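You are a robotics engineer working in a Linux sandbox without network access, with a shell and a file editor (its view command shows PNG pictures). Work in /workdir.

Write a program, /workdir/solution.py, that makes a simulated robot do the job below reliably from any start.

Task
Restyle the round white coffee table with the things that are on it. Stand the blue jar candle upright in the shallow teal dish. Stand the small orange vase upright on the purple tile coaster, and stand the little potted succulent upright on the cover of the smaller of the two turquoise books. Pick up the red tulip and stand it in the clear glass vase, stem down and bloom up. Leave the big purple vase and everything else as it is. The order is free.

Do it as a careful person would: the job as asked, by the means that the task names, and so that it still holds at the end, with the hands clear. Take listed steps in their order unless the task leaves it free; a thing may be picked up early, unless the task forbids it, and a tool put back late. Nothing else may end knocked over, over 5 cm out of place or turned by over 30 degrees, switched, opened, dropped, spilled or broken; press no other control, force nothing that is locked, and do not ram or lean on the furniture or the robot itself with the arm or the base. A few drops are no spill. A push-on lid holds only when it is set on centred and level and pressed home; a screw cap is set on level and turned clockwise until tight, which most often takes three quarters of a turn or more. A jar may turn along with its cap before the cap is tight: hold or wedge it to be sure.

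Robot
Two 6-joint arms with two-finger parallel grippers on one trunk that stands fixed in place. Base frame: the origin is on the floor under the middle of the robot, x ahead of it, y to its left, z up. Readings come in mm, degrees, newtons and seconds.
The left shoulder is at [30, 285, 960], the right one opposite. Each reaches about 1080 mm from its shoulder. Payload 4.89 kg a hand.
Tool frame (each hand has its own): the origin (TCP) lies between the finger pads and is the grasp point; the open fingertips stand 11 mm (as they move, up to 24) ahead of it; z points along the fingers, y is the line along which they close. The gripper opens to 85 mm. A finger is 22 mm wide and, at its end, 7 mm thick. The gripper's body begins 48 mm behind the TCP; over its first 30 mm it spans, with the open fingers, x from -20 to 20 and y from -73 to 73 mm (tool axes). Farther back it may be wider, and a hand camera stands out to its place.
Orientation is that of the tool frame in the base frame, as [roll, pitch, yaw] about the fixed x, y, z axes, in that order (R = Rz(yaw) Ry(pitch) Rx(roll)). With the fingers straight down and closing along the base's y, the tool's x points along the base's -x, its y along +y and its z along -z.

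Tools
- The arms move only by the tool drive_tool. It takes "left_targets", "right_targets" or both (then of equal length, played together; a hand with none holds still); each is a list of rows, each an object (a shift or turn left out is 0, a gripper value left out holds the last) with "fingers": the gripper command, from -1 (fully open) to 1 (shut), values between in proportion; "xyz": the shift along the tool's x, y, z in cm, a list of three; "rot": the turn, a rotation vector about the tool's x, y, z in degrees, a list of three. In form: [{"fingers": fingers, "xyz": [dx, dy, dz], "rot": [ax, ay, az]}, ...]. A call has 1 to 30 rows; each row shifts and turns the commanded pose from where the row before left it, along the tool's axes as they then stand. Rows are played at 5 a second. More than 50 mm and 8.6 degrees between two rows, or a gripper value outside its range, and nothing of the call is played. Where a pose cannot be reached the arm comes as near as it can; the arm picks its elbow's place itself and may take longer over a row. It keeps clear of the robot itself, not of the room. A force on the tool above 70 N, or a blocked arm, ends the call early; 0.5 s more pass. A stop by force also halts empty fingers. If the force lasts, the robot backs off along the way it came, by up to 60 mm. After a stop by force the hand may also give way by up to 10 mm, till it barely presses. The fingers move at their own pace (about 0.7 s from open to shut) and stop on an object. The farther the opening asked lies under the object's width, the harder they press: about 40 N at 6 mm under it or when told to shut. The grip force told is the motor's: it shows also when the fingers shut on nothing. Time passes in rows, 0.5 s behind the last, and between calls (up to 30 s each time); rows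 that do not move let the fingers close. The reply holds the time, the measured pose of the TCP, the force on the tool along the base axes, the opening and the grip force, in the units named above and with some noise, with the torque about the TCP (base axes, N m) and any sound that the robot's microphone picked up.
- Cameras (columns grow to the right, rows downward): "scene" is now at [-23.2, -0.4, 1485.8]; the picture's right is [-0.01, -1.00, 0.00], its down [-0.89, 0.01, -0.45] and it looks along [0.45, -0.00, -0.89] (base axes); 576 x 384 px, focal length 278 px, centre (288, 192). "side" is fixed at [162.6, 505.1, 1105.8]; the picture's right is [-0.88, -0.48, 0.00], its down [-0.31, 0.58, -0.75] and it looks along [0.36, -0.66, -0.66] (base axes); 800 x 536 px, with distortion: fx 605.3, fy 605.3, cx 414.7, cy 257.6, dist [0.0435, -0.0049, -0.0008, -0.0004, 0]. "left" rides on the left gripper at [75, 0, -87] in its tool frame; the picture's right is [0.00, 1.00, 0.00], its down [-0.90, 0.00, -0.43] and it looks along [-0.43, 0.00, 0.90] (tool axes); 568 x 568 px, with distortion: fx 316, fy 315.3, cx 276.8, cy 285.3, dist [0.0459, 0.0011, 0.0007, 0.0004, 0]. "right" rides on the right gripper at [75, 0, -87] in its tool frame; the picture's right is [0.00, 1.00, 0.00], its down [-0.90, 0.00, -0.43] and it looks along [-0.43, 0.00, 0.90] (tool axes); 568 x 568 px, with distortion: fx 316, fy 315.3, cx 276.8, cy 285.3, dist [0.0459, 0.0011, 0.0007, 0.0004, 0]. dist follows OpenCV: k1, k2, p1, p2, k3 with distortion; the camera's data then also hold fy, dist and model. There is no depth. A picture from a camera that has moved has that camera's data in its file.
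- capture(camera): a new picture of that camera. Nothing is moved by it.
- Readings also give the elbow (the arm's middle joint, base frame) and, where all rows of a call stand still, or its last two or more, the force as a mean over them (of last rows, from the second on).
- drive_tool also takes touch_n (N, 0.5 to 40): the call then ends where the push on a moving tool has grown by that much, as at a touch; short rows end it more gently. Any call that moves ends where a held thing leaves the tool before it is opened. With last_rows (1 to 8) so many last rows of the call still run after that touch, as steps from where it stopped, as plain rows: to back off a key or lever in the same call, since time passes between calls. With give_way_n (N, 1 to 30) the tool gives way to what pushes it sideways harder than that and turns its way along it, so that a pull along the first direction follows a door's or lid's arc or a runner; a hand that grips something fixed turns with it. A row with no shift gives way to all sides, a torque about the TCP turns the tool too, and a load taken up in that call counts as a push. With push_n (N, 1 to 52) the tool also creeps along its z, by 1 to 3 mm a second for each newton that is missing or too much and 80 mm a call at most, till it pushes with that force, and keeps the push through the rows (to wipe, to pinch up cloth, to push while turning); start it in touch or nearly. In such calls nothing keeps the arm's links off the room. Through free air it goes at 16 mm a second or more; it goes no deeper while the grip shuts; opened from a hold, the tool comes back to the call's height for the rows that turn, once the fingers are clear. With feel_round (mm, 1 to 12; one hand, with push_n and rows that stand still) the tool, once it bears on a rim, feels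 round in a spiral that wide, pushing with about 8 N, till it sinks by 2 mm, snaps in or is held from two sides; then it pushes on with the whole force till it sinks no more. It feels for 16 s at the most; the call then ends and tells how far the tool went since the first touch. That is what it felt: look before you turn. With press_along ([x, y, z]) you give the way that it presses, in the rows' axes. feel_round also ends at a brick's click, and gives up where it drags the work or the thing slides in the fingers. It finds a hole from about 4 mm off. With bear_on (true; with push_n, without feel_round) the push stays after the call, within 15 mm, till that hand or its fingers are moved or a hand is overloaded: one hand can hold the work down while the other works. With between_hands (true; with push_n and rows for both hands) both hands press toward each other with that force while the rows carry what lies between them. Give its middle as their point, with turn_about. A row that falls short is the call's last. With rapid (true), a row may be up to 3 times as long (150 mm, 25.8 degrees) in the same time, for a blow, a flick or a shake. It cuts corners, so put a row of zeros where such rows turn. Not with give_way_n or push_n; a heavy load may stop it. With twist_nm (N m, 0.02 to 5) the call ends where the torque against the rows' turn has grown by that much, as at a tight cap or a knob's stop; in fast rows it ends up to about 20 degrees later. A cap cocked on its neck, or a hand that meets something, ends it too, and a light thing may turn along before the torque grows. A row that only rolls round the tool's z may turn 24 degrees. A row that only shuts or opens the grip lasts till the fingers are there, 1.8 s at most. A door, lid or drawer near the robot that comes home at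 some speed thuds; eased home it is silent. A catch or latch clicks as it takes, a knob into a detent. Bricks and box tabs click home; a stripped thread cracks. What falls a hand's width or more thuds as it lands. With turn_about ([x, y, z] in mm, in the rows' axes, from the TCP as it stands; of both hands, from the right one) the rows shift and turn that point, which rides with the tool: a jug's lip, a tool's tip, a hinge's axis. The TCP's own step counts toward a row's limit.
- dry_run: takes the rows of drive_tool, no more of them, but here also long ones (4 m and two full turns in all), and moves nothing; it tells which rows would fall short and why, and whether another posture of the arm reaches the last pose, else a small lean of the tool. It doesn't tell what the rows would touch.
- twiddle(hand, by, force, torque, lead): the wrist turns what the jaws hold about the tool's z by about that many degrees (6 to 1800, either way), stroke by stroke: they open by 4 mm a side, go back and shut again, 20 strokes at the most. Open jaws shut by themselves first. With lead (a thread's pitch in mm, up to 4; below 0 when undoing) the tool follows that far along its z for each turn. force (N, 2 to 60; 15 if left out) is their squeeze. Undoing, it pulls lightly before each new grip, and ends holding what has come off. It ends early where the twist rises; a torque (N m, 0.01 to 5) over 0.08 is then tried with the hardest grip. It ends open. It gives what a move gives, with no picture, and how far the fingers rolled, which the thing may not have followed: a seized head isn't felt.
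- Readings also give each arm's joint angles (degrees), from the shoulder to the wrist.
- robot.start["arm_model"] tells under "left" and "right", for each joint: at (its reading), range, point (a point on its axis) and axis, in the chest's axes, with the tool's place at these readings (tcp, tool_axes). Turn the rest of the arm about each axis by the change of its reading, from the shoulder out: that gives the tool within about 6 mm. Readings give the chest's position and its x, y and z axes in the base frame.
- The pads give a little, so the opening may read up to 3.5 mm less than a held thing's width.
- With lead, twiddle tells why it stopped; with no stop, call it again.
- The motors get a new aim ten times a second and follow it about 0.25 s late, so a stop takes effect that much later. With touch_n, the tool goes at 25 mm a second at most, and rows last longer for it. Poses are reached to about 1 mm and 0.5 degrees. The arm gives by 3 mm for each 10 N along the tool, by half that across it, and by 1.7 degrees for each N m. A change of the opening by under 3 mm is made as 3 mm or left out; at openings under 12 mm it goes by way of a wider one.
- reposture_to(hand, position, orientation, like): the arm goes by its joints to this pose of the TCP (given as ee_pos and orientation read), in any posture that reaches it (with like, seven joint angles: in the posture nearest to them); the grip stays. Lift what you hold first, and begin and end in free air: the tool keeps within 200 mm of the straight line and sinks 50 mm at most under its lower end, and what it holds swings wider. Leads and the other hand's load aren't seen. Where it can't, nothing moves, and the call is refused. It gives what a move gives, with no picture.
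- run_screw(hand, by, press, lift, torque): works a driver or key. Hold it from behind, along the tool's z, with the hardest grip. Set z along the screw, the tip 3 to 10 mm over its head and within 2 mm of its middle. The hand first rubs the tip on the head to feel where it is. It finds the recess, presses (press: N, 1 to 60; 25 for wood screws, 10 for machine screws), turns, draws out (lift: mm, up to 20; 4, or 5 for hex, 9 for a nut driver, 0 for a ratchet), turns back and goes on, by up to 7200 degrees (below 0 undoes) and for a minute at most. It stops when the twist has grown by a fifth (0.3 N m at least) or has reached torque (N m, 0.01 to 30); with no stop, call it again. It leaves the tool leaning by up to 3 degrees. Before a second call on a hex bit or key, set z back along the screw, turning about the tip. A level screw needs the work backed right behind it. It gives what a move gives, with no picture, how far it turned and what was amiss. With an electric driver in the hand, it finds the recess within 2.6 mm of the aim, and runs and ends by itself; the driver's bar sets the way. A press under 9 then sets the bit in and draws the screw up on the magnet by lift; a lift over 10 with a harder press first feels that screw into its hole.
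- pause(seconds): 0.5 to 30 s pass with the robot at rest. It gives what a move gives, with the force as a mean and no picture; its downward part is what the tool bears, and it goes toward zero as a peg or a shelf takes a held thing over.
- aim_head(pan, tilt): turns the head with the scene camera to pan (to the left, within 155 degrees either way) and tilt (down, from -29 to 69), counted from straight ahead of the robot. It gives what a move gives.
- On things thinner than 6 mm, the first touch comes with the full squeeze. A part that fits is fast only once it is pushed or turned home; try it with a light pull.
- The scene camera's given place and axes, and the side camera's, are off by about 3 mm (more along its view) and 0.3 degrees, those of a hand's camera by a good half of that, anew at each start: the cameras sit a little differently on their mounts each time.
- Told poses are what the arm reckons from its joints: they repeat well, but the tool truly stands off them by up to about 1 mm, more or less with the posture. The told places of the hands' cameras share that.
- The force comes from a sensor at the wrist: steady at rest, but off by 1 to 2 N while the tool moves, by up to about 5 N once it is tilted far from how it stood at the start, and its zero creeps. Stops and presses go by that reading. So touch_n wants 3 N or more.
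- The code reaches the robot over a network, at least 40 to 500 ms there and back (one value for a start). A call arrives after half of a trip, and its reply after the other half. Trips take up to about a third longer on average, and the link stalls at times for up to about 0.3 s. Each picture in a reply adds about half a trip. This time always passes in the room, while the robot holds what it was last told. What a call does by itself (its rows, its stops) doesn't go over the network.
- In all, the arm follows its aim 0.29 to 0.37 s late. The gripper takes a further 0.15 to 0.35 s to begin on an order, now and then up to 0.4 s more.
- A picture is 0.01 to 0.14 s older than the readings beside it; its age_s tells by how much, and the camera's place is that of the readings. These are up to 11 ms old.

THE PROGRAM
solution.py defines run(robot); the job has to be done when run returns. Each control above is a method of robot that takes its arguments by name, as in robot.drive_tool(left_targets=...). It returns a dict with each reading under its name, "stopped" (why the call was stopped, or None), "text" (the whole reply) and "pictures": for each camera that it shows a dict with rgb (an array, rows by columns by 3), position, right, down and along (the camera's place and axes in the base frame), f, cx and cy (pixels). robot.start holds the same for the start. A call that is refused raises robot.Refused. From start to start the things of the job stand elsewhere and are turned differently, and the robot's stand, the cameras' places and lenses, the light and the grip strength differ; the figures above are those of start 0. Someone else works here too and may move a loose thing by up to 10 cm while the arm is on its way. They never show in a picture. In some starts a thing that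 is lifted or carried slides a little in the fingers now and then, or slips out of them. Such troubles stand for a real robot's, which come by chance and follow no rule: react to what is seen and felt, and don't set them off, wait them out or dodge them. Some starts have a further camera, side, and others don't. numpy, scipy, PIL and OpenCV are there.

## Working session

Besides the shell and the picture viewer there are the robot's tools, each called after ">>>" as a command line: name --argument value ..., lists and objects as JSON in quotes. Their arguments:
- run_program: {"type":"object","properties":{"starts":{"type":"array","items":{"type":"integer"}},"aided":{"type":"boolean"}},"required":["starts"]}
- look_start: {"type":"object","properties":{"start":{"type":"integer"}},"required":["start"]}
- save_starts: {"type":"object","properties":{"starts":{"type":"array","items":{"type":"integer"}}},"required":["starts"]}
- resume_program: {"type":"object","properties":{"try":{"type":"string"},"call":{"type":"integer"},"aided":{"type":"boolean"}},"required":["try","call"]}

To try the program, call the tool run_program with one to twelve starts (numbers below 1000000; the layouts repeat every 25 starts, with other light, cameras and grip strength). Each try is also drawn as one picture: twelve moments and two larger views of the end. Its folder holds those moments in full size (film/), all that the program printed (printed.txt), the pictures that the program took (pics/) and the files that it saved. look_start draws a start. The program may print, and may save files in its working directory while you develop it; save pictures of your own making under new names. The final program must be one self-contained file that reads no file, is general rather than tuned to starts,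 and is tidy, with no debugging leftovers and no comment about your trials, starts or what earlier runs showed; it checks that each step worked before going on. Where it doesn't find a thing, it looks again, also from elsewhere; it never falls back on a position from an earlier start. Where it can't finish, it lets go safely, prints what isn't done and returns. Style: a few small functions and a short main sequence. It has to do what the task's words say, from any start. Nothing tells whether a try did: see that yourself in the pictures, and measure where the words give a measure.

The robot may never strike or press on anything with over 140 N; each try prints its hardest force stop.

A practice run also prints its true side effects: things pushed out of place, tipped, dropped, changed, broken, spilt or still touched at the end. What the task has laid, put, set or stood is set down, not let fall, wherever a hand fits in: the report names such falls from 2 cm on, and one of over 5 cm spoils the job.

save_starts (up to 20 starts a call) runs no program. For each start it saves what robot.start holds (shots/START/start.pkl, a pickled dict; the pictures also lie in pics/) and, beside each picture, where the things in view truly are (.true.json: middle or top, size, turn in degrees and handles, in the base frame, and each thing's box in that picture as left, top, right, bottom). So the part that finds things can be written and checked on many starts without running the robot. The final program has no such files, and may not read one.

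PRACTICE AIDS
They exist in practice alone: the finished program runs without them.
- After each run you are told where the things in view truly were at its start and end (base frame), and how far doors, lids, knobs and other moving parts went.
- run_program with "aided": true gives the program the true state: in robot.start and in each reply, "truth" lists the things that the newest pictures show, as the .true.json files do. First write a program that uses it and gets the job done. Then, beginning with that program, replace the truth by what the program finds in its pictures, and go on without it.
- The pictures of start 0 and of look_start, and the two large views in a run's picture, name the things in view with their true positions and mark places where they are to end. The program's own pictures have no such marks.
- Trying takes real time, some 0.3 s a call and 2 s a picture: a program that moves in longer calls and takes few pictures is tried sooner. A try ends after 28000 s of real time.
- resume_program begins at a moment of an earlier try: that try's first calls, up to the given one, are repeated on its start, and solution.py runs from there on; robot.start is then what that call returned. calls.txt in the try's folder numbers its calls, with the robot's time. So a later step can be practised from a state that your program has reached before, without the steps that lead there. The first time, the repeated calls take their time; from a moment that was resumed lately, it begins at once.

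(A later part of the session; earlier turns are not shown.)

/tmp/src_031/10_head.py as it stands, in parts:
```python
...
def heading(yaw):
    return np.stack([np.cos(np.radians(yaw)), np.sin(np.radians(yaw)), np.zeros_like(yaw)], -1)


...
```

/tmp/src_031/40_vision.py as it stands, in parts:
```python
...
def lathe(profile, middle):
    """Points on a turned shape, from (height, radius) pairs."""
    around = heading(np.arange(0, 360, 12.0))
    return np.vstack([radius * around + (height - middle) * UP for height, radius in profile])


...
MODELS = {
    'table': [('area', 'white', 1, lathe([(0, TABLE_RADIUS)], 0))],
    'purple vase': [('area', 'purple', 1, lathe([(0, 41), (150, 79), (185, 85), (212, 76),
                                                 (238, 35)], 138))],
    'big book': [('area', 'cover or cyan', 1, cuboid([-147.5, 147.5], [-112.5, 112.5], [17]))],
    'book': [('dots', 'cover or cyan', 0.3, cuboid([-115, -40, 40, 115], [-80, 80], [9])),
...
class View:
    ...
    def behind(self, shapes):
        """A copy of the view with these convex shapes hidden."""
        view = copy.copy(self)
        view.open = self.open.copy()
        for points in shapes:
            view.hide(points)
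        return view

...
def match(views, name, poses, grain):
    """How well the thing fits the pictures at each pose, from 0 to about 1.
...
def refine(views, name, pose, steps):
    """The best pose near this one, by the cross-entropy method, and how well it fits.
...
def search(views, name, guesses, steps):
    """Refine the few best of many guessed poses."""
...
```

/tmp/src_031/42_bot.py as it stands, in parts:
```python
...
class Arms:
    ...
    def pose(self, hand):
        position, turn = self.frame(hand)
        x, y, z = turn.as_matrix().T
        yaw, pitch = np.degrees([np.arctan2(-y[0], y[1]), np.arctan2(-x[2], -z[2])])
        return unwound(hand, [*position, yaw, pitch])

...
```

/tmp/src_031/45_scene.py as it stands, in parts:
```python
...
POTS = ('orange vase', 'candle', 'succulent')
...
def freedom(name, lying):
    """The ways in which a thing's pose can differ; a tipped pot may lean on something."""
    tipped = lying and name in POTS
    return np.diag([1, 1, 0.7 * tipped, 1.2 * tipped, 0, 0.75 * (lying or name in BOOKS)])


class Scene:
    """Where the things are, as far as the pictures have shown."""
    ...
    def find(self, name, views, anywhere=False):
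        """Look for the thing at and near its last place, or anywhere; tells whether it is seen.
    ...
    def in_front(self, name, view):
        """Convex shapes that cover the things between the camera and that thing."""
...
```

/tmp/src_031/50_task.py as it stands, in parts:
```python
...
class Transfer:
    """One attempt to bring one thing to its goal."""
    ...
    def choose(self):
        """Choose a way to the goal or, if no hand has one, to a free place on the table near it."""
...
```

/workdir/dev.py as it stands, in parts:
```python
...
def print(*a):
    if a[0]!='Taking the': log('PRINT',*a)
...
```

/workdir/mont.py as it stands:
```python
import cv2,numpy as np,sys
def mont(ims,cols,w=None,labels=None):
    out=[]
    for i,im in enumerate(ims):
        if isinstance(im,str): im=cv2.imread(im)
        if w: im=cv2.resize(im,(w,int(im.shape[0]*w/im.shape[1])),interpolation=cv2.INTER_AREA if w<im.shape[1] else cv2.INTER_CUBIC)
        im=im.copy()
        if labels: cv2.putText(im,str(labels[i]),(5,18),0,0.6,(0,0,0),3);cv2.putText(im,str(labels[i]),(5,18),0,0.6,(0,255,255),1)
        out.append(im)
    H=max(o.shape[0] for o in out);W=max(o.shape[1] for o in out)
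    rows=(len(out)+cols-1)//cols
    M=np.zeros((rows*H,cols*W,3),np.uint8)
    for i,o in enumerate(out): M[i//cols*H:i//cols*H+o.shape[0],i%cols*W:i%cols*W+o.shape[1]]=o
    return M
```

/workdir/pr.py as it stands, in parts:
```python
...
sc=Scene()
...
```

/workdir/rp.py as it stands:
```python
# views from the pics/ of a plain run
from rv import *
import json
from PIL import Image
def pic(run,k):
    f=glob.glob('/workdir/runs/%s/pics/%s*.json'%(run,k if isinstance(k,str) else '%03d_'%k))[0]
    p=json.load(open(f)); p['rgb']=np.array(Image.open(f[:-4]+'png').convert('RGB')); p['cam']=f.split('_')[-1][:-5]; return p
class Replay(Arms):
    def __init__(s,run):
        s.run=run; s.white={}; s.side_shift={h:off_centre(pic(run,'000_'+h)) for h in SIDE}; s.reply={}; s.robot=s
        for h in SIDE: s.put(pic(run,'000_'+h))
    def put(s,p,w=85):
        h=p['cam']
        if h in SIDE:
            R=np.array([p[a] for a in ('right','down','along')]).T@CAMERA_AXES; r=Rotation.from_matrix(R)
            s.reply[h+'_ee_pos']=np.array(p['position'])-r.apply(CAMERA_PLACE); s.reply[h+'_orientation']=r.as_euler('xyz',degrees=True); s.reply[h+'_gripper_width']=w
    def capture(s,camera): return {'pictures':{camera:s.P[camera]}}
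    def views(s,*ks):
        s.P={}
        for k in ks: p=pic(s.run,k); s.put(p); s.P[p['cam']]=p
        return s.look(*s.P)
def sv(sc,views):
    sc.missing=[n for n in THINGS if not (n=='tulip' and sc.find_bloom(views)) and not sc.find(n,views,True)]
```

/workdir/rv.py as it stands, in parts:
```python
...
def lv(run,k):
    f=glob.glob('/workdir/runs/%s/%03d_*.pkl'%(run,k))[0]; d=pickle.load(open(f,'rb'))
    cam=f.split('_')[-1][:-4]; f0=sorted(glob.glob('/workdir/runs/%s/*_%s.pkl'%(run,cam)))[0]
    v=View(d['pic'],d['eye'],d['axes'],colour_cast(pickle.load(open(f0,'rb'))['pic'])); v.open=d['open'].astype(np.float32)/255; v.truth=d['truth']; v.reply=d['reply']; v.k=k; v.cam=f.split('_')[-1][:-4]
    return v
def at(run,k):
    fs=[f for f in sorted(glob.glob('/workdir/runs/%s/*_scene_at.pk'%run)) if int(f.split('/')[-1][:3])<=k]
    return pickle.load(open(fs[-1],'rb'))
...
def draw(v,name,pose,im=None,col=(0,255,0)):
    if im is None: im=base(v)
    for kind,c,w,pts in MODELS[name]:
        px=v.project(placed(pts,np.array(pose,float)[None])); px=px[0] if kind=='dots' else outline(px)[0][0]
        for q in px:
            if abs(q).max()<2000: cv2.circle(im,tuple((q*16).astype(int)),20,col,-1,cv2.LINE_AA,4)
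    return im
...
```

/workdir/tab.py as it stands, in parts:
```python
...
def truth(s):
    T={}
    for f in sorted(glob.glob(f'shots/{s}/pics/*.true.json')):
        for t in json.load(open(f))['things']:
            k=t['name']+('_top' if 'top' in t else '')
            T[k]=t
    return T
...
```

>>> run_program --starts '[172,173,174,175,176,177,178,179,180,181,182,183]'

```text
start 172: the program ran to its end; ended at 489 s after 249 calls; force stops 0; side effects: none; picture: runs/033_start172/film.png
truly, at the start (base frame, mm): jar candle middle [558.0, -184.0, 444.0], turned 6.0 degrees; teal dish middle [565.0, 16.0, 418.0], turned -90.0 degrees; small orange vase middle [850.0, 6.0, 502.0], turned -90.0 degrees; tile coaster middle [631.0, 160.0, 408.0], turned 94.0 degrees; succulent middle [701.0, -174.0, 454.0], turned -175.0 degrees; Sea Glass book middle [855.0, 26.0, 445.0], turned -94.0 degrees; red tulip middle [456.0, -99.0, 421.0], turned -90.0 degrees; glass vase top [600.0, -305.0, 414.0], turned 101.0 degrees; glass vase middle [600.0, -305.0, 512.0], turned 101.0 degrees; flowering branch middle [853.0, -193.0, 676.0], turned -90.0 degrees; Coastal Houses book middle [820.0, 46.0, 419.0], turned -88.0 degrees; purple vase middle [850.0, -215.0, 540.0], turned -90.0 degrees
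truly, at the end (base frame, mm): jar candle middle [564.0, 18.0, 450.0], turned 7.0 degrees; teal dish middle [565.0, 16.0, 418.0], turned -90.0 degrees; small orange vase middle [632.0, 160.0, 462.0], turned -81.0 degrees; tile coaster middle [631.0, 160.0, 408.0], turned 94.0 degrees; succulent middle [855.0, 19.0, 506.0], turned -154.0 degrees; Sea Glass book middle [855.0, 26.0, 445.0], turned -94.0 degrees; red tulip middle [606.0, -323.0, 586.0], turned -55.0 degrees; glass vase middle [600.0, -305.0, 512.0], turned 101.0 degrees
Taking the orange vase
Taking the candle
Taking the succulent
Trouble: it slipped out of the jaws
Taking the succulent
Trouble: it slipped out of the jaws
Taking the succulent
Taking the tulip
Taking the succulent
All four things stand in their places.

start 173: the program ran to its end; ended at 271 s after 140 calls; force stops 0; side effects: none; picture: runs/033_start173/film.png
truly, at the start (base frame, mm): jar candle middle [545.0, -162.0, 444.0], turned 95.0 degrees; teal dish middle [565.0, 42.0, 418.0], turned -90.0 degrees; small orange vase middle [850.0, 32.0, 502.0], turned -90.0 degrees; tile coaster middle [585.0, 206.0, 408.0], turned -152.0 degrees; succulent middle [730.0, -333.0, 454.0], turned -90.0 degrees; Sea Glass book middle [855.0, 52.0, 445.0], turned -94.0 degrees; red tulip middle [456.0, -73.0, 421.0], turned -90.0 degrees; glass vase middle [600.0, -293.0, 512.0], turned -90.0 degrees; purple vase middle [850.0, -189.0, 540.0], turned -90.0 degrees; Coastal Houses book middle [820.0, 72.0, 419.0], turned -88.0 degrees; flowering branch middle [853.0, -167.0, 676.0], turned -90.0 degrees
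truly, at the end (base frame, mm): jar candle middle [562.0, 44.0, 450.0], turned 96.0 degrees; teal dish middle [565.0, 42.0, 418.0], turned -90.0 degrees; small orange vase middle [586.0, 204.0, 462.0], turned -126.0 degrees; tile coaster middle [585.0, 206.0, 408.0], turned -152.0 degrees; succulent middle [840.0, 53.0, 506.0], turned 175.0 degrees; Sea Glass book middle [855.0, 52.0, 445.0], turned -94.0 degrees; red tulip middle [612.0, -297.0, 593.0], turned -37.0 degrees
Taking the orange vase
Taking the candle
Taking the succulent
Taking the tulip
All four things stand in their places.

start 174: the program ran to its end; ended at 275 s after 138 calls; force stops 0; side effects: none; picture: runs/033_start174/film.png
truly, at the start (base frame, mm): jar candle middle [551.0, -1.0, 444.0], turned -7.0 degrees; teal dish middle [565.0, 136.0, 418.0], turned -90.0 degrees; small orange vase middle [850.0, 126.0, 502.0], turned -90.0 degrees; tile coaster middle [591.0, 313.0, 408.0], turned -81.0 degrees; succulent middle [730.0, -239.0, 454.0], turned -90.0 degrees; Sea Glass book middle [855.0, 146.0, 445.0], turned -94.0 degrees; red tulip middle [456.0, 21.0, 421.0], turned -90.0 degrees; glass vase middle [606.0, -153.0, 512.0], turned 178.0 degrees; flowering branch middle [853.0, -73.0, 676.0], turned -90.0 degrees; purple vase middle [850.0, -95.0, 540.0], turned -90.0 degrees; Coastal Houses book middle [820.0, 166.0, 419.0], turned -88.0 degrees
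truly, at the end (base frame, mm): jar candle middle [567.0, 137.0, 450.0], turned -6.0 degrees; teal dish middle [565.0, 136.0, 418.0], turned -90.0 degrees; small orange vase middle [595.0, 315.0, 462.0], turned -50.0 degrees; tile coaster middle [591.0, 313.0, 408.0], turned -81.0 degrees; succulent middle [826.0, 129.0, 506.0], turned -160.0 degrees; Sea Glass book middle [855.0, 146.0, 445.0], turned -94.0 degrees; red tulip middle [613.0, -157.0, 590.0], turned -38.0 degrees
Taking the orange vase
Taking the candle
Taking the succulent
Taking the tulip
All four things stand in their places.

start 175: the program ran to its end; ended at 253 s after 140 calls; force stops 0; side effects: none; picture: runs/033_start175/film.png
truly, at the start (base frame, mm): jar candle middle [582.0, -183.0, 444.0], turned 110.0 degrees; teal dish middle [465.0, 16.0, 418.0], turned -90.0 degrees; small orange vase middle [750.0, 6.0, 502.0], turned -90.0 degrees; tile coaster middle [500.0, 161.0, 408.0], turned -90.0 degrees; succulent middle [630.0, -359.0, 454.0], turned -90.0 degrees; Sea Glass book middle [755.0, 26.0, 445.0], turned -94.0 degrees; red tulip middle [356.0, -99.0, 421.0], turned -90.0 degrees; glass vase top [500.0, -319.0, 414.0], turned -90.0 degrees; glass vase middle [500.0, -319.0, 512.0], turned -90.0 degrees; Coastal Houses book middle [720.0, 46.0, 419.0], turned -88.0 degrees; flowering branch middle [753.0, -193.0, 676.0], turned -90.0 degrees; purple vase middle [750.0, -215.0, 540.0], turned -90.0 degrees
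truly, at the end (base frame, mm): jar candle middle [465.0, 17.0, 450.0], turned 110.0 degrees; teal dish middle [465.0, 16.0, 418.0], turned -90.0 degrees; small orange vase middle [499.0, 161.0, 462.0], turned -120.0 degrees; tile coaster middle [500.0, 161.0, 408.0], turned -90.0 degrees; succulent middle [756.0, 26.0, 506.0], turned 165.0 degrees; Sea Glass book middle [755.0, 26.0, 445.0], turned -94.0 degrees; red tulip middle [507.0, -319.0, 590.0], turned -29.0 degrees; flowering branch middle [753.0, -193.0, 676.0], turned -90.0 degrees; glass vase middle [500.0, -319.0, 512.0], turned -90.0 degrees
Taking the orange vase
Taking the candle
Taking the succulent
Taking the tulip
All four things stand in their places.

start 176: the program ran to its end; ended at 268 s after 149 calls; force stops 0; side effects: none; picture: runs/033_start176/film.png
truly, at the start (base frame, mm): jar candle middle [672.0, -104.0, 444.0], turned -51.0 degrees; teal dish middle [627.0, 55.0, 418.0], turned -90.0 degrees; small orange vase middle [912.0, 45.0, 502.0], turned -90.0 degrees; tile coaster middle [662.0, 200.0, 408.0], turned -90.0 degrees; succulent middle [792.0, -320.0, 454.0], turned -90.0 degrees; Sea Glass book middle [917.0, 65.0, 445.0], turned -94.0 degrees; red tulip middle [518.0, -60.0, 421.0], turned -90.0 degrees; glass vase middle [662.0, -280.0, 512.0], turned -90.0 degrees; Coastal Houses book middle [882.0, 85.0, 419.0], turned -88.0 degrees
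truly, at the end (base frame, mm): jar candle middle [626.0, 56.0, 450.0], turned -50.0 degrees; teal dish middle [627.0, 55.0, 418.0], turned -90.0 degrees; small orange vase middle [662.0, 197.0, 462.0], turned -90.0 degrees; tile coaster middle [662.0, 200.0, 408.0], turned -90.0 degrees; succulent middle [890.0, 45.0, 506.0], turned -170.0 degrees; Sea Glass book middle [917.0, 65.0, 445.0], turned -94.0 degrees; red tulip middle [669.0, -284.0, 590.0], turned -30.0 degrees
Taking the orange vase
Taking the candle
Taking the succulent
Taking the tulip
All four things stand in their places.

start 177: the program ran to its end; ended at 345 s after 148 calls; force stops 0; side effects: none; picture: runs/033_start177/film.png
truly, at the start (base frame, mm): jar candle middle [571.0, 4.0, 444.0], turned 56.0 degrees; teal dish middle [565.0, 141.0, 418.0], turned -90.0 degrees; small orange vase middle [850.0, 131.0, 502.0], turned -90.0 degrees; tile coaster middle [616.0, 315.0, 408.0], turned -106.0 degrees; succulent middle [730.0, -234.0, 454.0], turned -90.0 degrees; Sea Glass book middle [855.0, 151.0, 445.0], turned -94.0 degrees; red tulip middle [456.0, 26.0, 421.0], turned -90.0 degrees; glass vase top [612.0, -204.0, 414.0], turned -2.0 degrees; glass vase middle [612.0, -204.0, 512.0], turned -2.0 degrees; flowering branch middle [853.0, -68.0, 676.0], turned -90.0 degrees; purple vase middle [850.0, -90.0, 540.0], turned -90.0 degrees; Coastal Houses book middle [820.0, 171.0, 419.0], turned -88.0 degrees
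truly, at the end (base frame, mm): jar candle middle [566.0, 141.0, 450.0], turned 57.0 degrees; teal dish middle [565.0, 141.0, 418.0], turned -90.0 degrees; small orange vase middle [622.0, 317.0, 462.0], turned -84.0 degrees; tile coaster middle [616.0, 315.0, 408.0], turned -106.0 degrees; succulent middle [832.0, 131.0, 506.0], turned 164.0 degrees; Sea Glass book middle [855.0, 151.0, 445.0], turned -94.0 degrees; red tulip middle [613.0, -224.0, 587.0], turned -57.0 degrees
Taking the orange vase
Taking the candle
Taking the succulent
Taking the tulip
All four things stand in their places.

start 178: the program ran to its end; ended at 268 s after 138 calls; force stops 0; side effects: none; picture: runs/033_start178/film.png
truly, at the start (base frame, mm): jar candle middle [522.0, 1.0, 444.0], turned -114.0 degrees; teal dish middle [515.0, 146.0, 418.0], turned -90.0 degrees; small orange vase middle [800.0, 136.0, 502.0], turned -90.0 degrees; tile coaster middle [556.0, 309.0, 408.0], turned -15.0 degrees; succulent middle [680.0, -229.0, 454.0], turned -90.0 degrees; Sea Glass book middle [805.0, 156.0, 445.0], turned -94.0 degrees; red tulip middle [406.0, 31.0, 421.0], turned -90.0 degrees; glass vase middle [549.0, -168.0, 512.0], turned 89.0 degrees; purple vase middle [800.0, -85.0, 540.0], turned -90.0 degrees; flowering branch middle [803.0, -63.0, 676.0], turned -90.0 degrees; Coastal Houses book middle [770.0, 176.0, 419.0], turned -88.0 degrees
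truly, at the end (base frame, mm): jar candle middle [516.0, 147.0, 450.0], turned -114.0 degrees; teal dish middle [515.0, 146.0, 418.0], turned -90.0 degrees; small orange vase middle [558.0, 309.0, 462.0], turned -59.0 degrees; tile coaster middle [556.0, 309.0, 408.0], turned -15.0 degrees; succulent middle [778.0, 157.0, 506.0], turned -160.0 degrees; Sea Glass book middle [805.0, 156.0, 445.0], turned -94.0 degrees; red tulip middle [552.0, -188.0, 587.0], turned -53.0 degrees
Taking the orange vase
Taking the candle
Taking the succulent
Taking the tulip
All four things stand in their places.

start 179: the program ran to its end; ended at 253 s after 138 calls; force stops 0; side effects: none; picture: runs/033_start179/film.png
truly, at the start (base frame, mm): jar candle middle [642.0, -93.0, 444.0], turned 83.0 degrees; teal dish middle [633.0, 122.0, 418.0], turned -174.0 degrees; small orange vase middle [883.0, 95.0, 502.0], turned -90.0 degrees; tile coaster middle [638.0, 275.0, 408.0], turned 99.0 degrees; succulent middle [763.0, -270.0, 454.0], turned -90.0 degrees; Sea Glass book middle [888.0, 115.0, 445.0], turned -94.0 degrees; red tulip middle [489.0, -10.0, 421.0], turned -90.0 degrees; glass vase top [633.0, -230.0, 414.0], turned -90.0 degrees; glass vase middle [633.0, -230.0, 512.0], turned -90.0 degrees; flowering branch middle [886.0, -104.0, 676.0], turned -90.0 degrees; Coastal Houses book middle [853.0, 135.0, 419.0], turned -88.0 degrees; purple vase middle [883.0, -126.0, 540.0], turned -90.0 degrees
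truly, at the end (base frame, mm): jar candle middle [633.0, 123.0, 450.0], turned 83.0 degrees; teal dish middle [633.0, 122.0, 418.0], turned -174.0 degrees; small orange vase middle [641.0, 277.0, 462.0], turned -59.0 degrees; tile coaster middle [638.0, 275.0, 408.0], turned 99.0 degrees; succulent middle [863.0, 97.0, 506.0], turned -170.0 degrees; Sea Glass book middle [888.0, 115.0, 445.0], turned -94.0 degrees; red tulip middle [646.0, -234.0, 593.0], turned -41.0 degrees
Taking the orange vase
Taking the candle
Taking the succulent
Taking the tulip
All four things stand in their places.

start 180: the program ran to its end; ended at 259 s after 138 calls; force stops 0; side effects: none; picture: runs/033_start180/film.png
truly, at the start (base frame, mm): jar candle middle [615.0, -70.0, 444.0], turned 142.0 degrees; teal dish middle [565.0, 120.0, 418.0], turned -90.0 degrees; small orange vase middle [850.0, 110.0, 502.0], turned -90.0 degrees; tile coaster middle [573.0, 291.0, 408.0], turned 86.0 degrees; succulent middle [730.0, -255.0, 454.0], turned -90.0 degrees; Sea Glass book middle [855.0, 130.0, 445.0], turned -94.0 degrees; red tulip middle [456.0, 5.0, 421.0], turned -90.0 degrees; glass vase middle [600.0, -215.0, 512.0], turned -90.0 degrees; Coastal Houses book middle [820.0, 150.0, 419.0], turned -88.0 degrees; flowering branch middle [853.0, -89.0, 676.0], turned -90.0 degrees; purple vase middle [850.0, -111.0, 540.0], turned -90.0 degrees
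truly, at the end (base frame, mm): jar candle middle [565.0, 122.0, 450.0], turned 142.0 degrees; teal dish middle [565.0, 120.0, 418.0], turned -90.0 degrees; small orange vase middle [573.0, 292.0, 462.0], turned -54.0 degrees; tile coaster middle [573.0, 291.0, 408.0], turned 86.0 degrees; succulent middle [828.0, 134.0, 506.0], turned -164.0 degrees; Sea Glass book middle [855.0, 130.0, 445.0], turned -94.0 degrees; red tulip middle [601.0, -236.0, 587.0], turned -58.0 degrees
Taking the orange vase
Taking the candle
Taking the succulent
Taking the tulip
All four things stand in their places.

start 181: the program ran to its end; ended at 258 s after 139 calls; force stops 0; side effects: none; picture: runs/033_start181/film.png
truly, at the start (base frame, mm): jar candle middle [445.0, -90.0, 444.0], turned -89.0 degrees; teal dish middle [465.0, 106.0, 418.0], turned -90.0 degrees; small orange vase middle [750.0, 96.0, 502.0], turned -90.0 degrees; tile coaster middle [524.0, 254.0, 408.0], turned -78.0 degrees; succulent middle [630.0, -269.0, 454.0], turned -90.0 degrees; Sea Glass book middle [755.0, 116.0, 445.0], turned -94.0 degrees; red tulip middle [356.0, -9.0, 421.0], turned -90.0 degrees; glass vase top [500.0, -229.0, 414.0], turned -90.0 degrees; flowering branch middle [753.0, -103.0, 676.0], turned -90.0 degrees; glass vase middle [500.0, -229.0, 512.0], turned -90.0 degrees; purple vase middle [750.0, -125.0, 540.0], turned -90.0 degrees; Coastal Houses book middle [720.0, 136.0, 419.0], turned -88.0 degrees
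truly, at the end (base frame, mm): jar candle middle [464.0, 107.0, 450.0], turned -89.0 degrees; teal dish middle [465.0, 106.0, 418.0], turned -90.0 degrees; small orange vase middle [524.0, 256.0, 462.0], turned -70.0 degrees; tile coaster middle [524.0, 254.0, 408.0], turned -78.0 degrees; succulent middle [738.0, 117.0, 506.0], turned 174.0 degrees; Sea Glass book middle [755.0, 116.0, 445.0], turned -94.0 degrees; red tulip middle [502.0, -249.0, 587.0], turned -60.0 degrees; glass vase middle [500.0, -229.0, 512.0], turned -90.0 degrees
Taking the orange vase
Taking the candle
Taking the succulent
Taking the tulip
All four things stand in their places.

start 182: the program ran to its end; ended at 256 s after 138 calls; force stops 0; side effects: none; picture: runs/033_start182/film.png
truly, at the start (base frame, mm): jar candle middle [582.0, -50.0, 444.0], turned 77.0 degrees; teal dish middle [613.0, 99.0, 418.0], turned 178.0 degrees; small orange vase middle [859.0, 95.0, 502.0], turned -90.0 degrees; tile coaster middle [628.0, 277.0, 408.0], turned 77.0 degrees; succulent middle [739.0, -270.0, 454.0], turned -90.0 degrees; Sea Glass book middle [864.0, 115.0, 445.0], turned -94.0 degrees; red tulip middle [465.0, -10.0, 421.0], turned -90.0 degrees; glass vase middle [616.0, -185.0, 512.0], turned -165.0 degrees; purple vase middle [859.0, -126.0, 540.0], turned -90.0 degrees; flowering branch middle [862.0, -104.0, 676.0], turned -90.0 degrees; Coastal Houses book middle [829.0, 135.0, 419.0], turned -88.0 degrees
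truly, at the end (base frame, mm): jar candle middle [615.0, 99.0, 450.0], turned 76.0 degrees; teal dish middle [613.0, 99.0, 418.0], turned 178.0 degrees; small orange vase middle [627.0, 278.0, 462.0], turned -64.0 degrees; tile coaster middle [628.0, 277.0, 408.0], turned 77.0 degrees; succulent middle [829.0, 116.0, 506.0], turned -150.0 degrees; Sea Glass book middle [864.0, 115.0, 445.0], turned -94.0 degrees; red tulip middle [624.0, -201.0, 586.0], turned -56.0 degrees
Taking the orange vase
Taking the candle
Taking the succulent
Taking the tulip
All four things stand in their places.

start 183: the program ran to its end; ended at 306 s after 140 calls; force stops 0; side effects: none; picture: runs/033_start183/film.png
truly, at the start (base frame, mm): jar candle middle [663.0, -143.0, 444.0], turned -51.0 degrees; teal dish middle [606.0, 30.0, 418.0], turned 0.0 degrees; small orange vase middle [850.0, 44.0, 502.0], turned -90.0 degrees; tile coaster middle [604.0, 212.0, 408.0], turned 59.0 degrees; succulent middle [730.0, -321.0, 454.0], turned -90.0 degrees; Sea Glass book middle [855.0, 64.0, 445.0], turned -94.0 degrees; red tulip middle [414.0, -28.0, 421.0], turned 90.0 degrees; glass vase middle [600.0, -281.0, 512.0], turned -90.0 degrees; purple vase middle [850.0, -177.0, 540.0], turned -90.0 degrees; flowering branch middle [853.0, -155.0, 676.0], turned -90.0 degrees; Coastal Houses book middle [820.0, 84.0, 419.0], turned -88.0 degrees
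truly, at the end (base frame, mm): jar candle middle [607.0, 32.0, 450.0], turned -66.0 degrees; teal dish middle [606.0, 30.0, 418.0], turned 0.0 degrees; small orange vase middle [606.0, 209.0, 462.0], turned -117.0 degrees; tile coaster middle [604.0, 212.0, 408.0], turned 59.0 degrees; succulent middle [839.0, 64.0, 506.0], turned 175.0 degrees; Sea Glass book middle [855.0, 64.0, 445.0], turned -94.0 degrees; red tulip middle [592.0, -279.0, 589.0], turned 157.0 degrees
Taking the orange vase
Taking the candle
Taking the succulent
Taking the tulip
All four things stand in their places.
```

View /workdir/runs/033_start172/film.png

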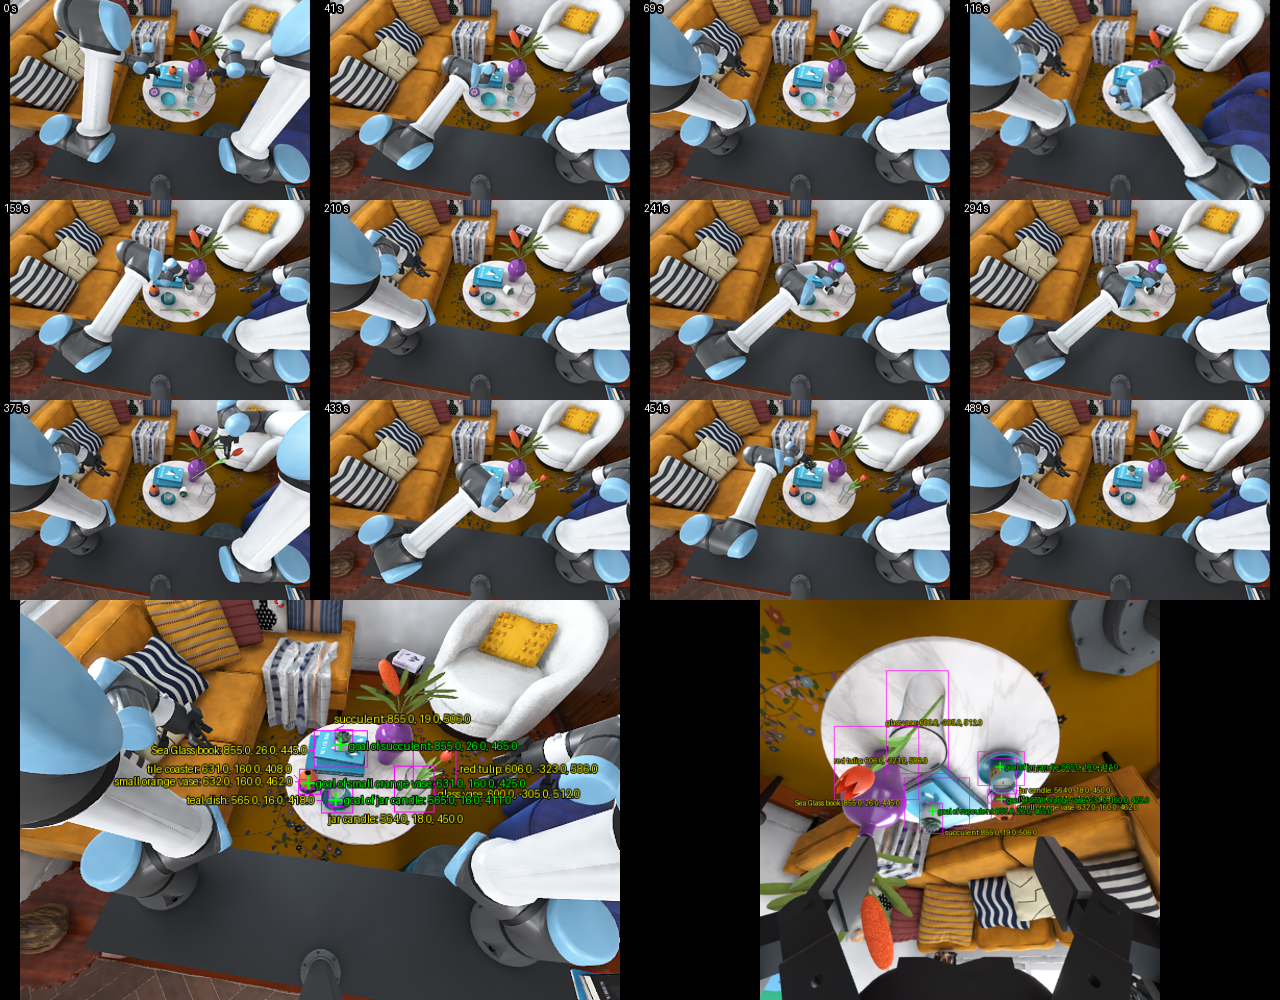

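```bash
cd /workdir; python3 - <<'EOF'
import glob,cv2
from mont import mont
fs=sorted(glob.glob('runs/033_start172/pics/*_scene.png')); print(len(fs),[f[-13:-10] for f in fs])
ims=[cv2.imread(f) for f in fs[9:21]]
cv2.imwrite('v/s172.png',mont([im[40:260,130:430] for im in ims],4,450,[f[-13:-10] for f in fs[9:21]]))
EOF
```

```text
34 ['000', '004', '021', '025', '033', '043', '060', '064', '072', '081', '095', '107', '121', '132', '138', '142', '146', '158', '165', '169', '173', '180', '193', '208', '212', '220', '229', '234', '238', '242', '249', '253', '260', '268']
```

View /workdir/v/s172.png

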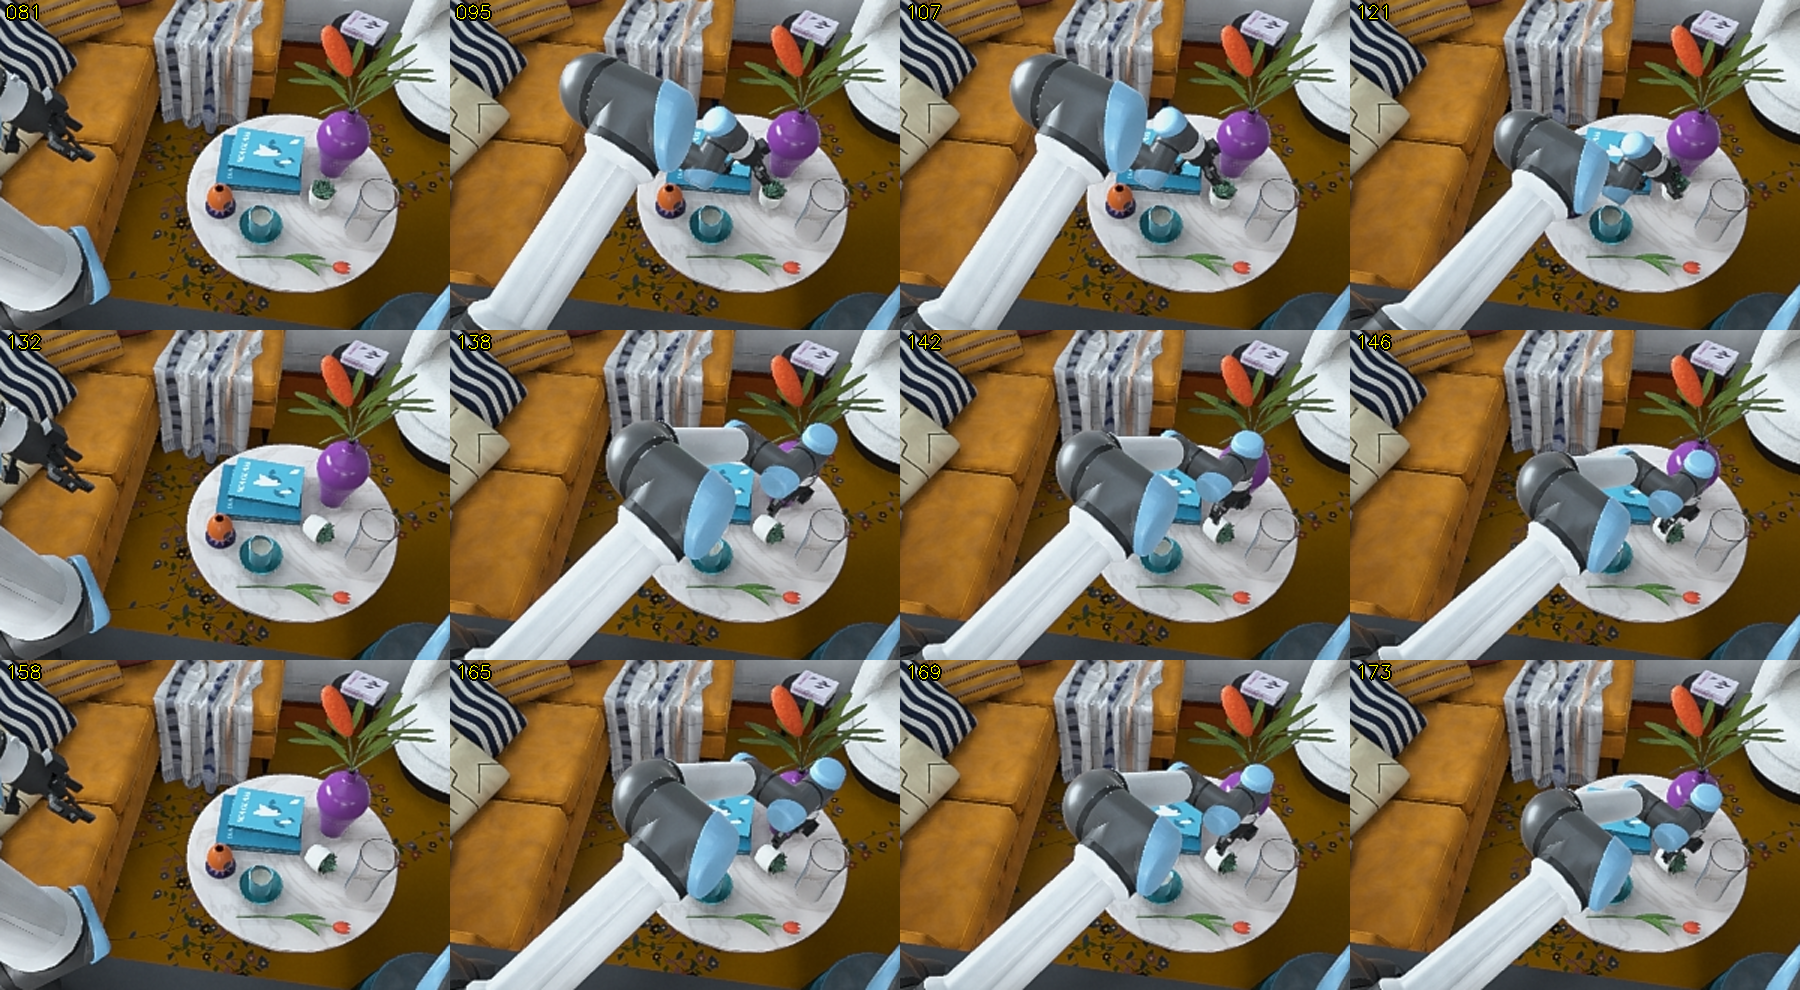

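```bash
cd /workdir && sed -n 73,122p runs/033_start172/calls.txt | cut -c1-100 | tr '\n' ';'; cat > t21.py <<'EOF'
from rp import *
run='033_start172'; a=Replay(run); sc=Scene()
sv(sc,a.views(4,5,6)); sv(sc,a.views(81,82,83)); print(sc.at['succulent'])
t=Transfer(None,sc,'succulent',0); t.choose(); print(t.hand,t.grip,t.pick,t.place)
ims=[];L=[]
for f in sorted(glob.glob('runs/%s/pics/*_left.json'%run)):
    k=int(f.split('/')[-1][:3])
    if 83<k<123:
        V=a.views(k); ok=sc.find('succulent',V); p=sc.at['succulent']; print(k,a.pose('left'),ok,p,'%.2f %.2f'%(match(V,'succulent',p[None],.7)[0],match(V,'succulent',p[None],3)[0]))
        ims.append(draw(V[0],'succulent',p)); L.append(k)
cv2.imwrite('v/s172.png',mont(ims,5,360,L))
EOF
python3 t21.py
```

```text
73 146.3 s drive_tool;74 146.4 s capture;75 150.1 s drive_tool;76 150.2 s capture;77 153.5 s drive_tool;78 153.7 s capture;79 155.8 s drive_tool;80 158.6 s drive_tool;81 158.8 s capture;82 159.0 s capture;83 159.3 s capture;84 162.3 s drive_tool;85 162.4 s capture;86 166.1 s drive_tool;87 166.2 s capture;88 169.2 s drive_tool;89 169.4 s capture;90 171.6 s drive_tool;91 174.4 s drive_tool;92 174.6 s capture;93 174.8 s capture;94 175.1 s capture;95 178.2 s drive_tool;96 178.3 s capture;97 181.9 s drive_tool;98 182.1 s capture;99 185.1 s drive_tool;100 185.2 s capture;101 188.8 s drive_tool;102 188.9 s capture;103 191.2 s drive_tool;104 193.1 s drive_tool;105 193.2 s capture;106 193.4 s capture;107 193.7 s capture;108 197.5 s drive_tool;109 199.1 s pause;110 201.1 s drive_tool;111 203.6 s drive_tool;112 205.0 s drive_tool;113 206.5 s drive_tool;114 210.1 s drive_tool;115 210.3 s capture;116 210.5 s capture;117 210.8 s capture;118 228.2 s drive_tool;119 229.3 s drive_tool;120 229.5 s capture;121 230.0 s capture;122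 230.2 s capture;[ 699.7 -172.7  454.5    0.     0.     0. ]
left (5, 35, 0, 57) [ 699.7 -172.7  459.   -75.    35. ] [855.5  23.4 511.  -75.   35. ]
87 [ 683.1 -124.   592.8  -69.9   35.1] True [ 703.2 -172.4  454.5    0.     0.     0. ] 0.41 0.60
89 [ 685.8 -123.4  533.1  -69.9   35.1] True [ 702.8 -173.8  454.5    0.     0.     0. ] 0.37 0.62
92 [ 694.2 -149.3  495.3  -70.4   35. ] True [ 703.2 -173.7  454.5    0.     0.     0. ] 0.48 0.60
96 [ 685.5 -124.4  593.7  -69.9   35.1] True [ 704.8 -173.8  454.5    0.     0.     0. ] 0.41 0.59
99 [ 685.4 -124.4  593.6  -69.9   35.1] True [ 701.3 -172.1  454.5    0.     0.     0. ] 0.45 0.56
101 [ 687.1 -126.6  533.3  -70.4   35.1] True [ 705.1 -176.1  454.5    0.     0.     0. ] 0.37 0.63
104 [ 696.2 -151.3  495.7  -69.9   35.1] True [ 704.7 -174.5  454.5    0.     0.     0. ] 0.48 0.61
108 [ 685.5 -125.6  592.   -69.9   35.1] True [ 704.7 -175.1  454.5    0.     0.     0. ] 0.41 0.60
111 [ 685.4 -125.5  591.9  -69.9   35.1] True [ 705.  -175.7  454.5    0.     0.     0. ] 0.41 0.60
113 [ 687.6 -127.   533.3  -69.9   35.1] True [ 703.5 -175.2  454.5    0.     0.     0. ] 0.47 0.62
116 [ 695.6 -151.2  495.8  -69.9   35. ] True [ 703.9 -175.6  454.5    0.     0.     0. ] 0.47 0.61
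118 [ 703.4 -174.7  459.   -69.9   35. ] True [ 702.6 -173.6  454.5    0.     0.     0. ] 0.45 0.59
122 [ 703.2 -174.9  499.3  -70.2   35.1] False [ 702.6 -173.6  454.5    0.     0.     0. ] 0.07 0.14
```

View /workdir/v/s172.png

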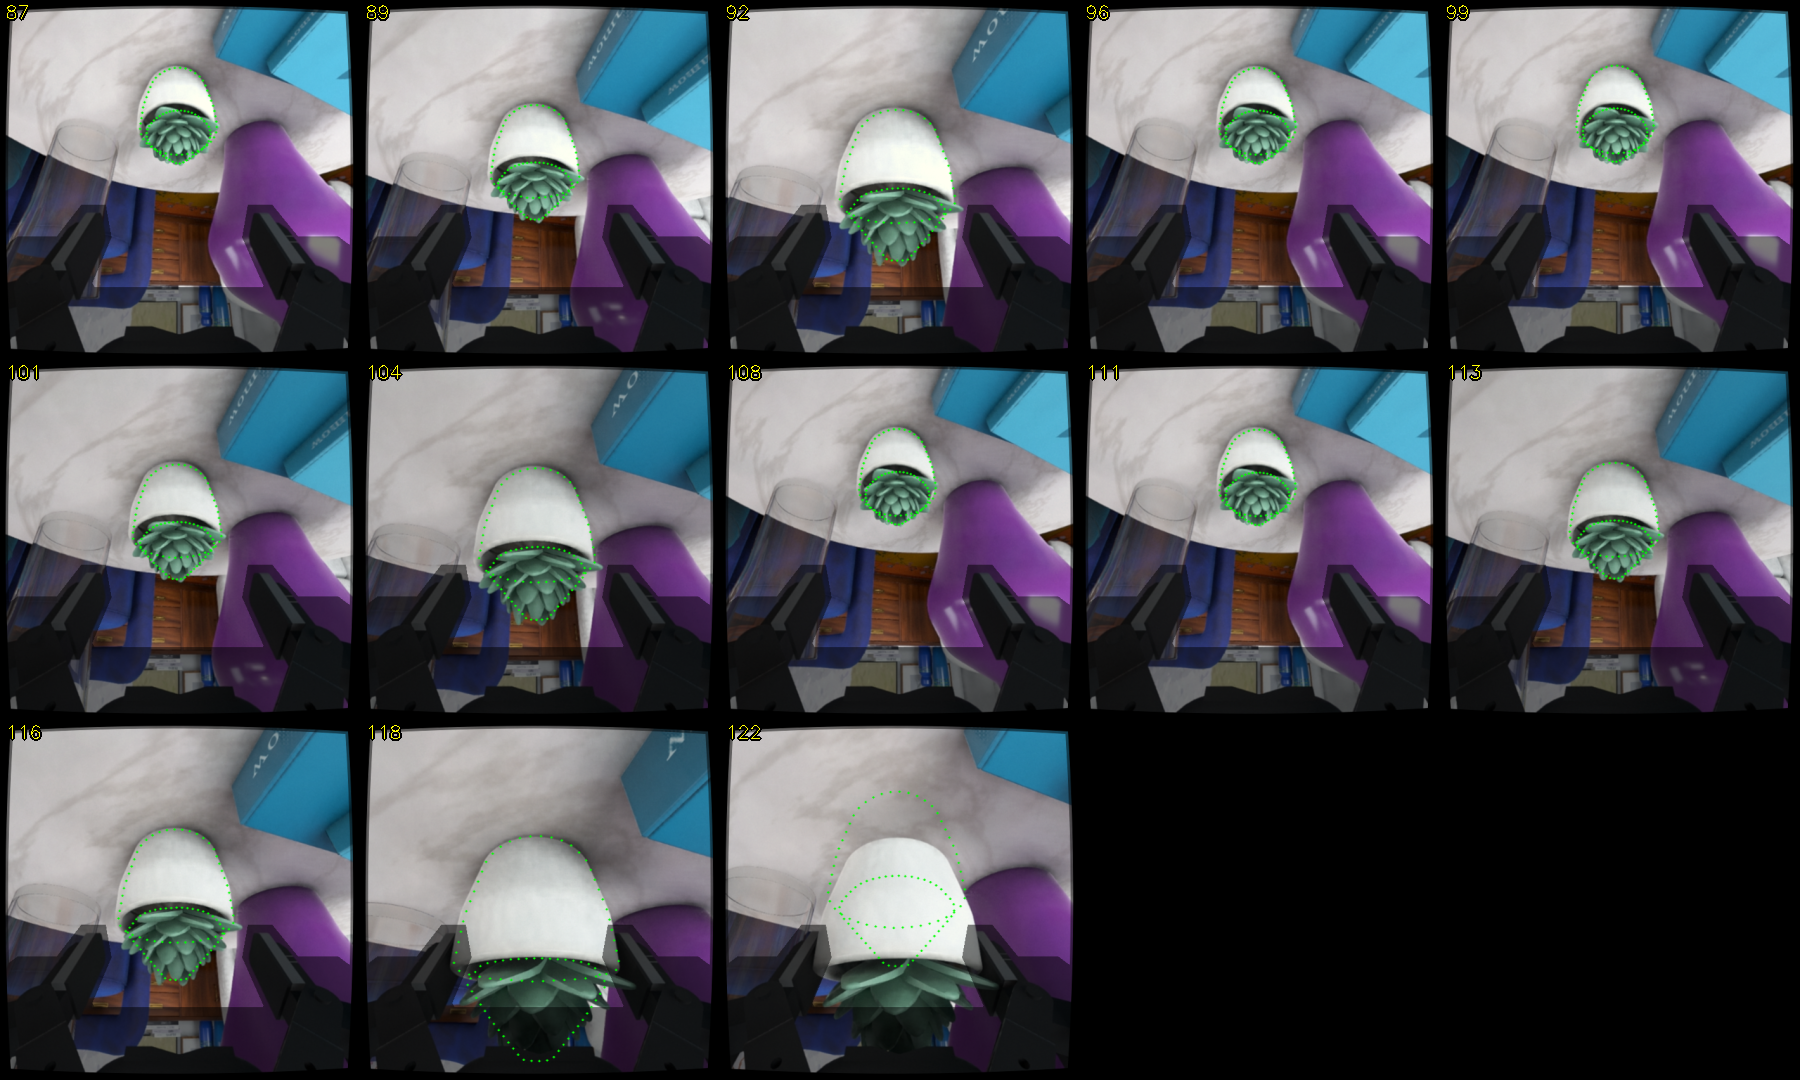

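```bash
cd /workdir && cat > cs.py <<'EOF'
# close-ups of a pot: list (run,k,station,yaw,pitch)
from rv import *
def cases(name,pats=('015','020','024','027','028','031')):
    for d in sorted(sum([glob.glob('runs/%s_*'%p) for p in pats],[])):
        i=9
        for l in open(d+'/log.txt'):
            if l.startswith('CHOOSE'): i=0; m=re.search(r'\[.*?\] \[(.*?)\]',l); yaw,pitch=map(float,m[1].split()[3:5])
            m=re.match(r'    fit %s \[(\d+)\] \[(.*?)\] (\S+) err \[(.*?)\] tilt 0'%name,l)
            if m and i<3:
                e=np.array(m[4].split(),float); h=heading(np.array(yaw))
                yield d[5:],int(m[1]),i,yaw,pitch,e@h,np.cross(h,e)[2]; i+=1
if __name__=='__main__':
    for name in POTS:
        C=list(cases(name))
        for i in range(3):
            r=np.array([c[5:] for c in C if c[2]==i and abs(c[5])<15 and abs(c[6])<15]); print(name,i,len(r),'along %.1f sd %.1f  lateral %.1f sd %.2f'%(r[:,0].mean(),r[:,0].std(),r[:,1].mean(),r[:,1].std()),'|lat|>2:',(abs(r[:,1])>2).sum(),'max %.1f'%abs(r[:,1]).max())
EOF
python3 cs.py; grep -h -B1 -A0 "STOP" runs/0{15,20,24,27,28,31}_*/log.txt | grep -A1 -E "fit (succ|cand|oran)" | grep -c STOP
```

```text
orange vase 0 85 along -0.6 sd 1.8  lateral 0.4 sd 0.74 |lat|>2: 4 max 2.3
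orange vase 1 85 along -1.0 sd 2.1  lateral 0.4 sd 0.88 |lat|>2: 3 max 4.7
orange vase 2 75 along -1.5 sd 1.7  lateral 0.4 sd 0.66 |lat|>2: 3 max 2.6
candle 0 85 along -0.3 sd 1.3  lateral 0.1 sd 0.61 |lat|>2: 0 max 1.8
candle 1 85 along 0.4 sd 1.5  lateral 0.1 sd 0.53 |lat|>2: 0 max 1.8
candle 2 77 along 0.4 sd 1.4  lateral 0.1 sd 0.48 |lat|>2: 0 max 1.6
succulent 0 89 along 0.0 sd 1.9  lateral 0.1 sd 0.63 |lat|>2: 1 max 2.2
succulent 1 88 along -1.4 sd 3.4  lateral -0.1 sd 0.94 |lat|>2: 2 max 5.2
succulent 2 84 along -1.5 sd 3.3  lateral 0.0 sd 0.71 |lat|>2: 1 max 2.3
12
```

```bash
cd /workdir && cat > cs2.py <<'EOF'
from cs import *
from rp import Replay
name='succulent'
C=[c for c in cases(name,('024','027','028','031')) if c[2]==2]
D=[]
for run,k,i,yaw,pitch,*_ in C:
    v=lv(run,k); sc=Scene(); sc.at=at(run,k); true=np.r_[np.array(v.truth[name]['centre'],float)+[0,0,.5],0,0,0]; sc.at[name]=true
    D.append((v.behind(sc.in_front(name,v)),true,yaw,pitch))
a=Replay('033_start172'); a.views(4,5,6)
for k in (92,104,116): D.append((a.views(k)[0],np.array([701,-174,454.5,0,0,0]),-70,35))
# mean edge profile across the outline, by height
def test(label):
    rng=np.random.default_rng(0); R=[]
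    for v,true,yaw,pitch in D:
        p,s=refine([v],name,true+np.r_[rng.normal(0,1.5,2),0,0,0,0],2*freedom(name,0)); e=p[:3]-true[:3]; h=heading(np.array(float(yaw))); R.append((e@h,np.cross(h,e)[2],s))
    R=np.array(R); print(label,'along %.1f sd %.1f lateral %.2f sd %.2f max %.1f score %.3f min %.2f'%(R[:-3,0].mean(),R[:-3,0].std(),R[:-3,1].mean(),R[:-3,1].std(),abs(R[:-3,1]).max(),R[:,2].mean(),R[:,2].min()),'172:',R[-3:,1],flush=True)
def setp(P): MODELS[name][1]=('edge',None,2,lathe(P,52.5))
if __name__=='__main__':
    print(len(D)); test('now')
    for P in ([(0,32),(6,35),(40,41.4),(65.3,42)],[(0,33),(6,35.7),(40,41.4),(65.3,42)],[(0,32),(6,35),(22,38.5),(40,41.2),(55,42),(65.3,42)],[(0,32),(6,35),(40,41),(60,42.2),(65.3,41.5)],[(0,31),(5,35),(40,41.8),(63,42.4)]):
        setp(P); test(str(P))
EOF
export OMP_NUM_THREADS=1 OPENBLAS_NUM_THREADS=1; time python3 cs2.py
```

```text
62
now along -0.3 sd 2.6 lateral 0.02 sd 0.76 max 3.2 score 0.472 min 0.40 172: [2.1 3.1 2. ]
[(0, 32), (6, 35), (40, 41.4), (65.3, 42)] along 0.4 sd 2.4 lateral 0.02 sd 0.63 max 2.4 score 0.469 min 0.39 172: [1.7 2.4 0.9]
[(0, 33), (6, 35.7), (40, 41.4), (65.3, 42)] along -0.4 sd 2.9 lateral 0.09 sd 0.69 max 2.3 score 0.469 min 0.38 172: [2.  2.1 1.8]
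[(0, 32), (6, 35), (22, 38.5), (40, 41.2), (55, 42), (65.3, 42)] along 0.3 sd 2.4 lateral 0.05 sd 0.57 max 1.9 score 0.468 min 0.38 172: [1.7 2.7 0.8]
[(0, 32), (6, 35), (40, 41), (60, 42.2), (65.3, 41.5)] along 0.2 sd 2.5 lateral -0.03 sd 0.64 max 1.6 score 0.470 min 0.39 172: [1.9 2.9 2. ]
[(0, 31), (5, 35), (40, 41.8), (63, 42.4)] along 1.0 sd 2.4 lateral -0.04 sd 0.67 max 2.2 score 0.478 min 0.39 172: [2.1 2.7 2.3]
real	0m18.410s
user	0m17.491s
sys	0m1.320s
```

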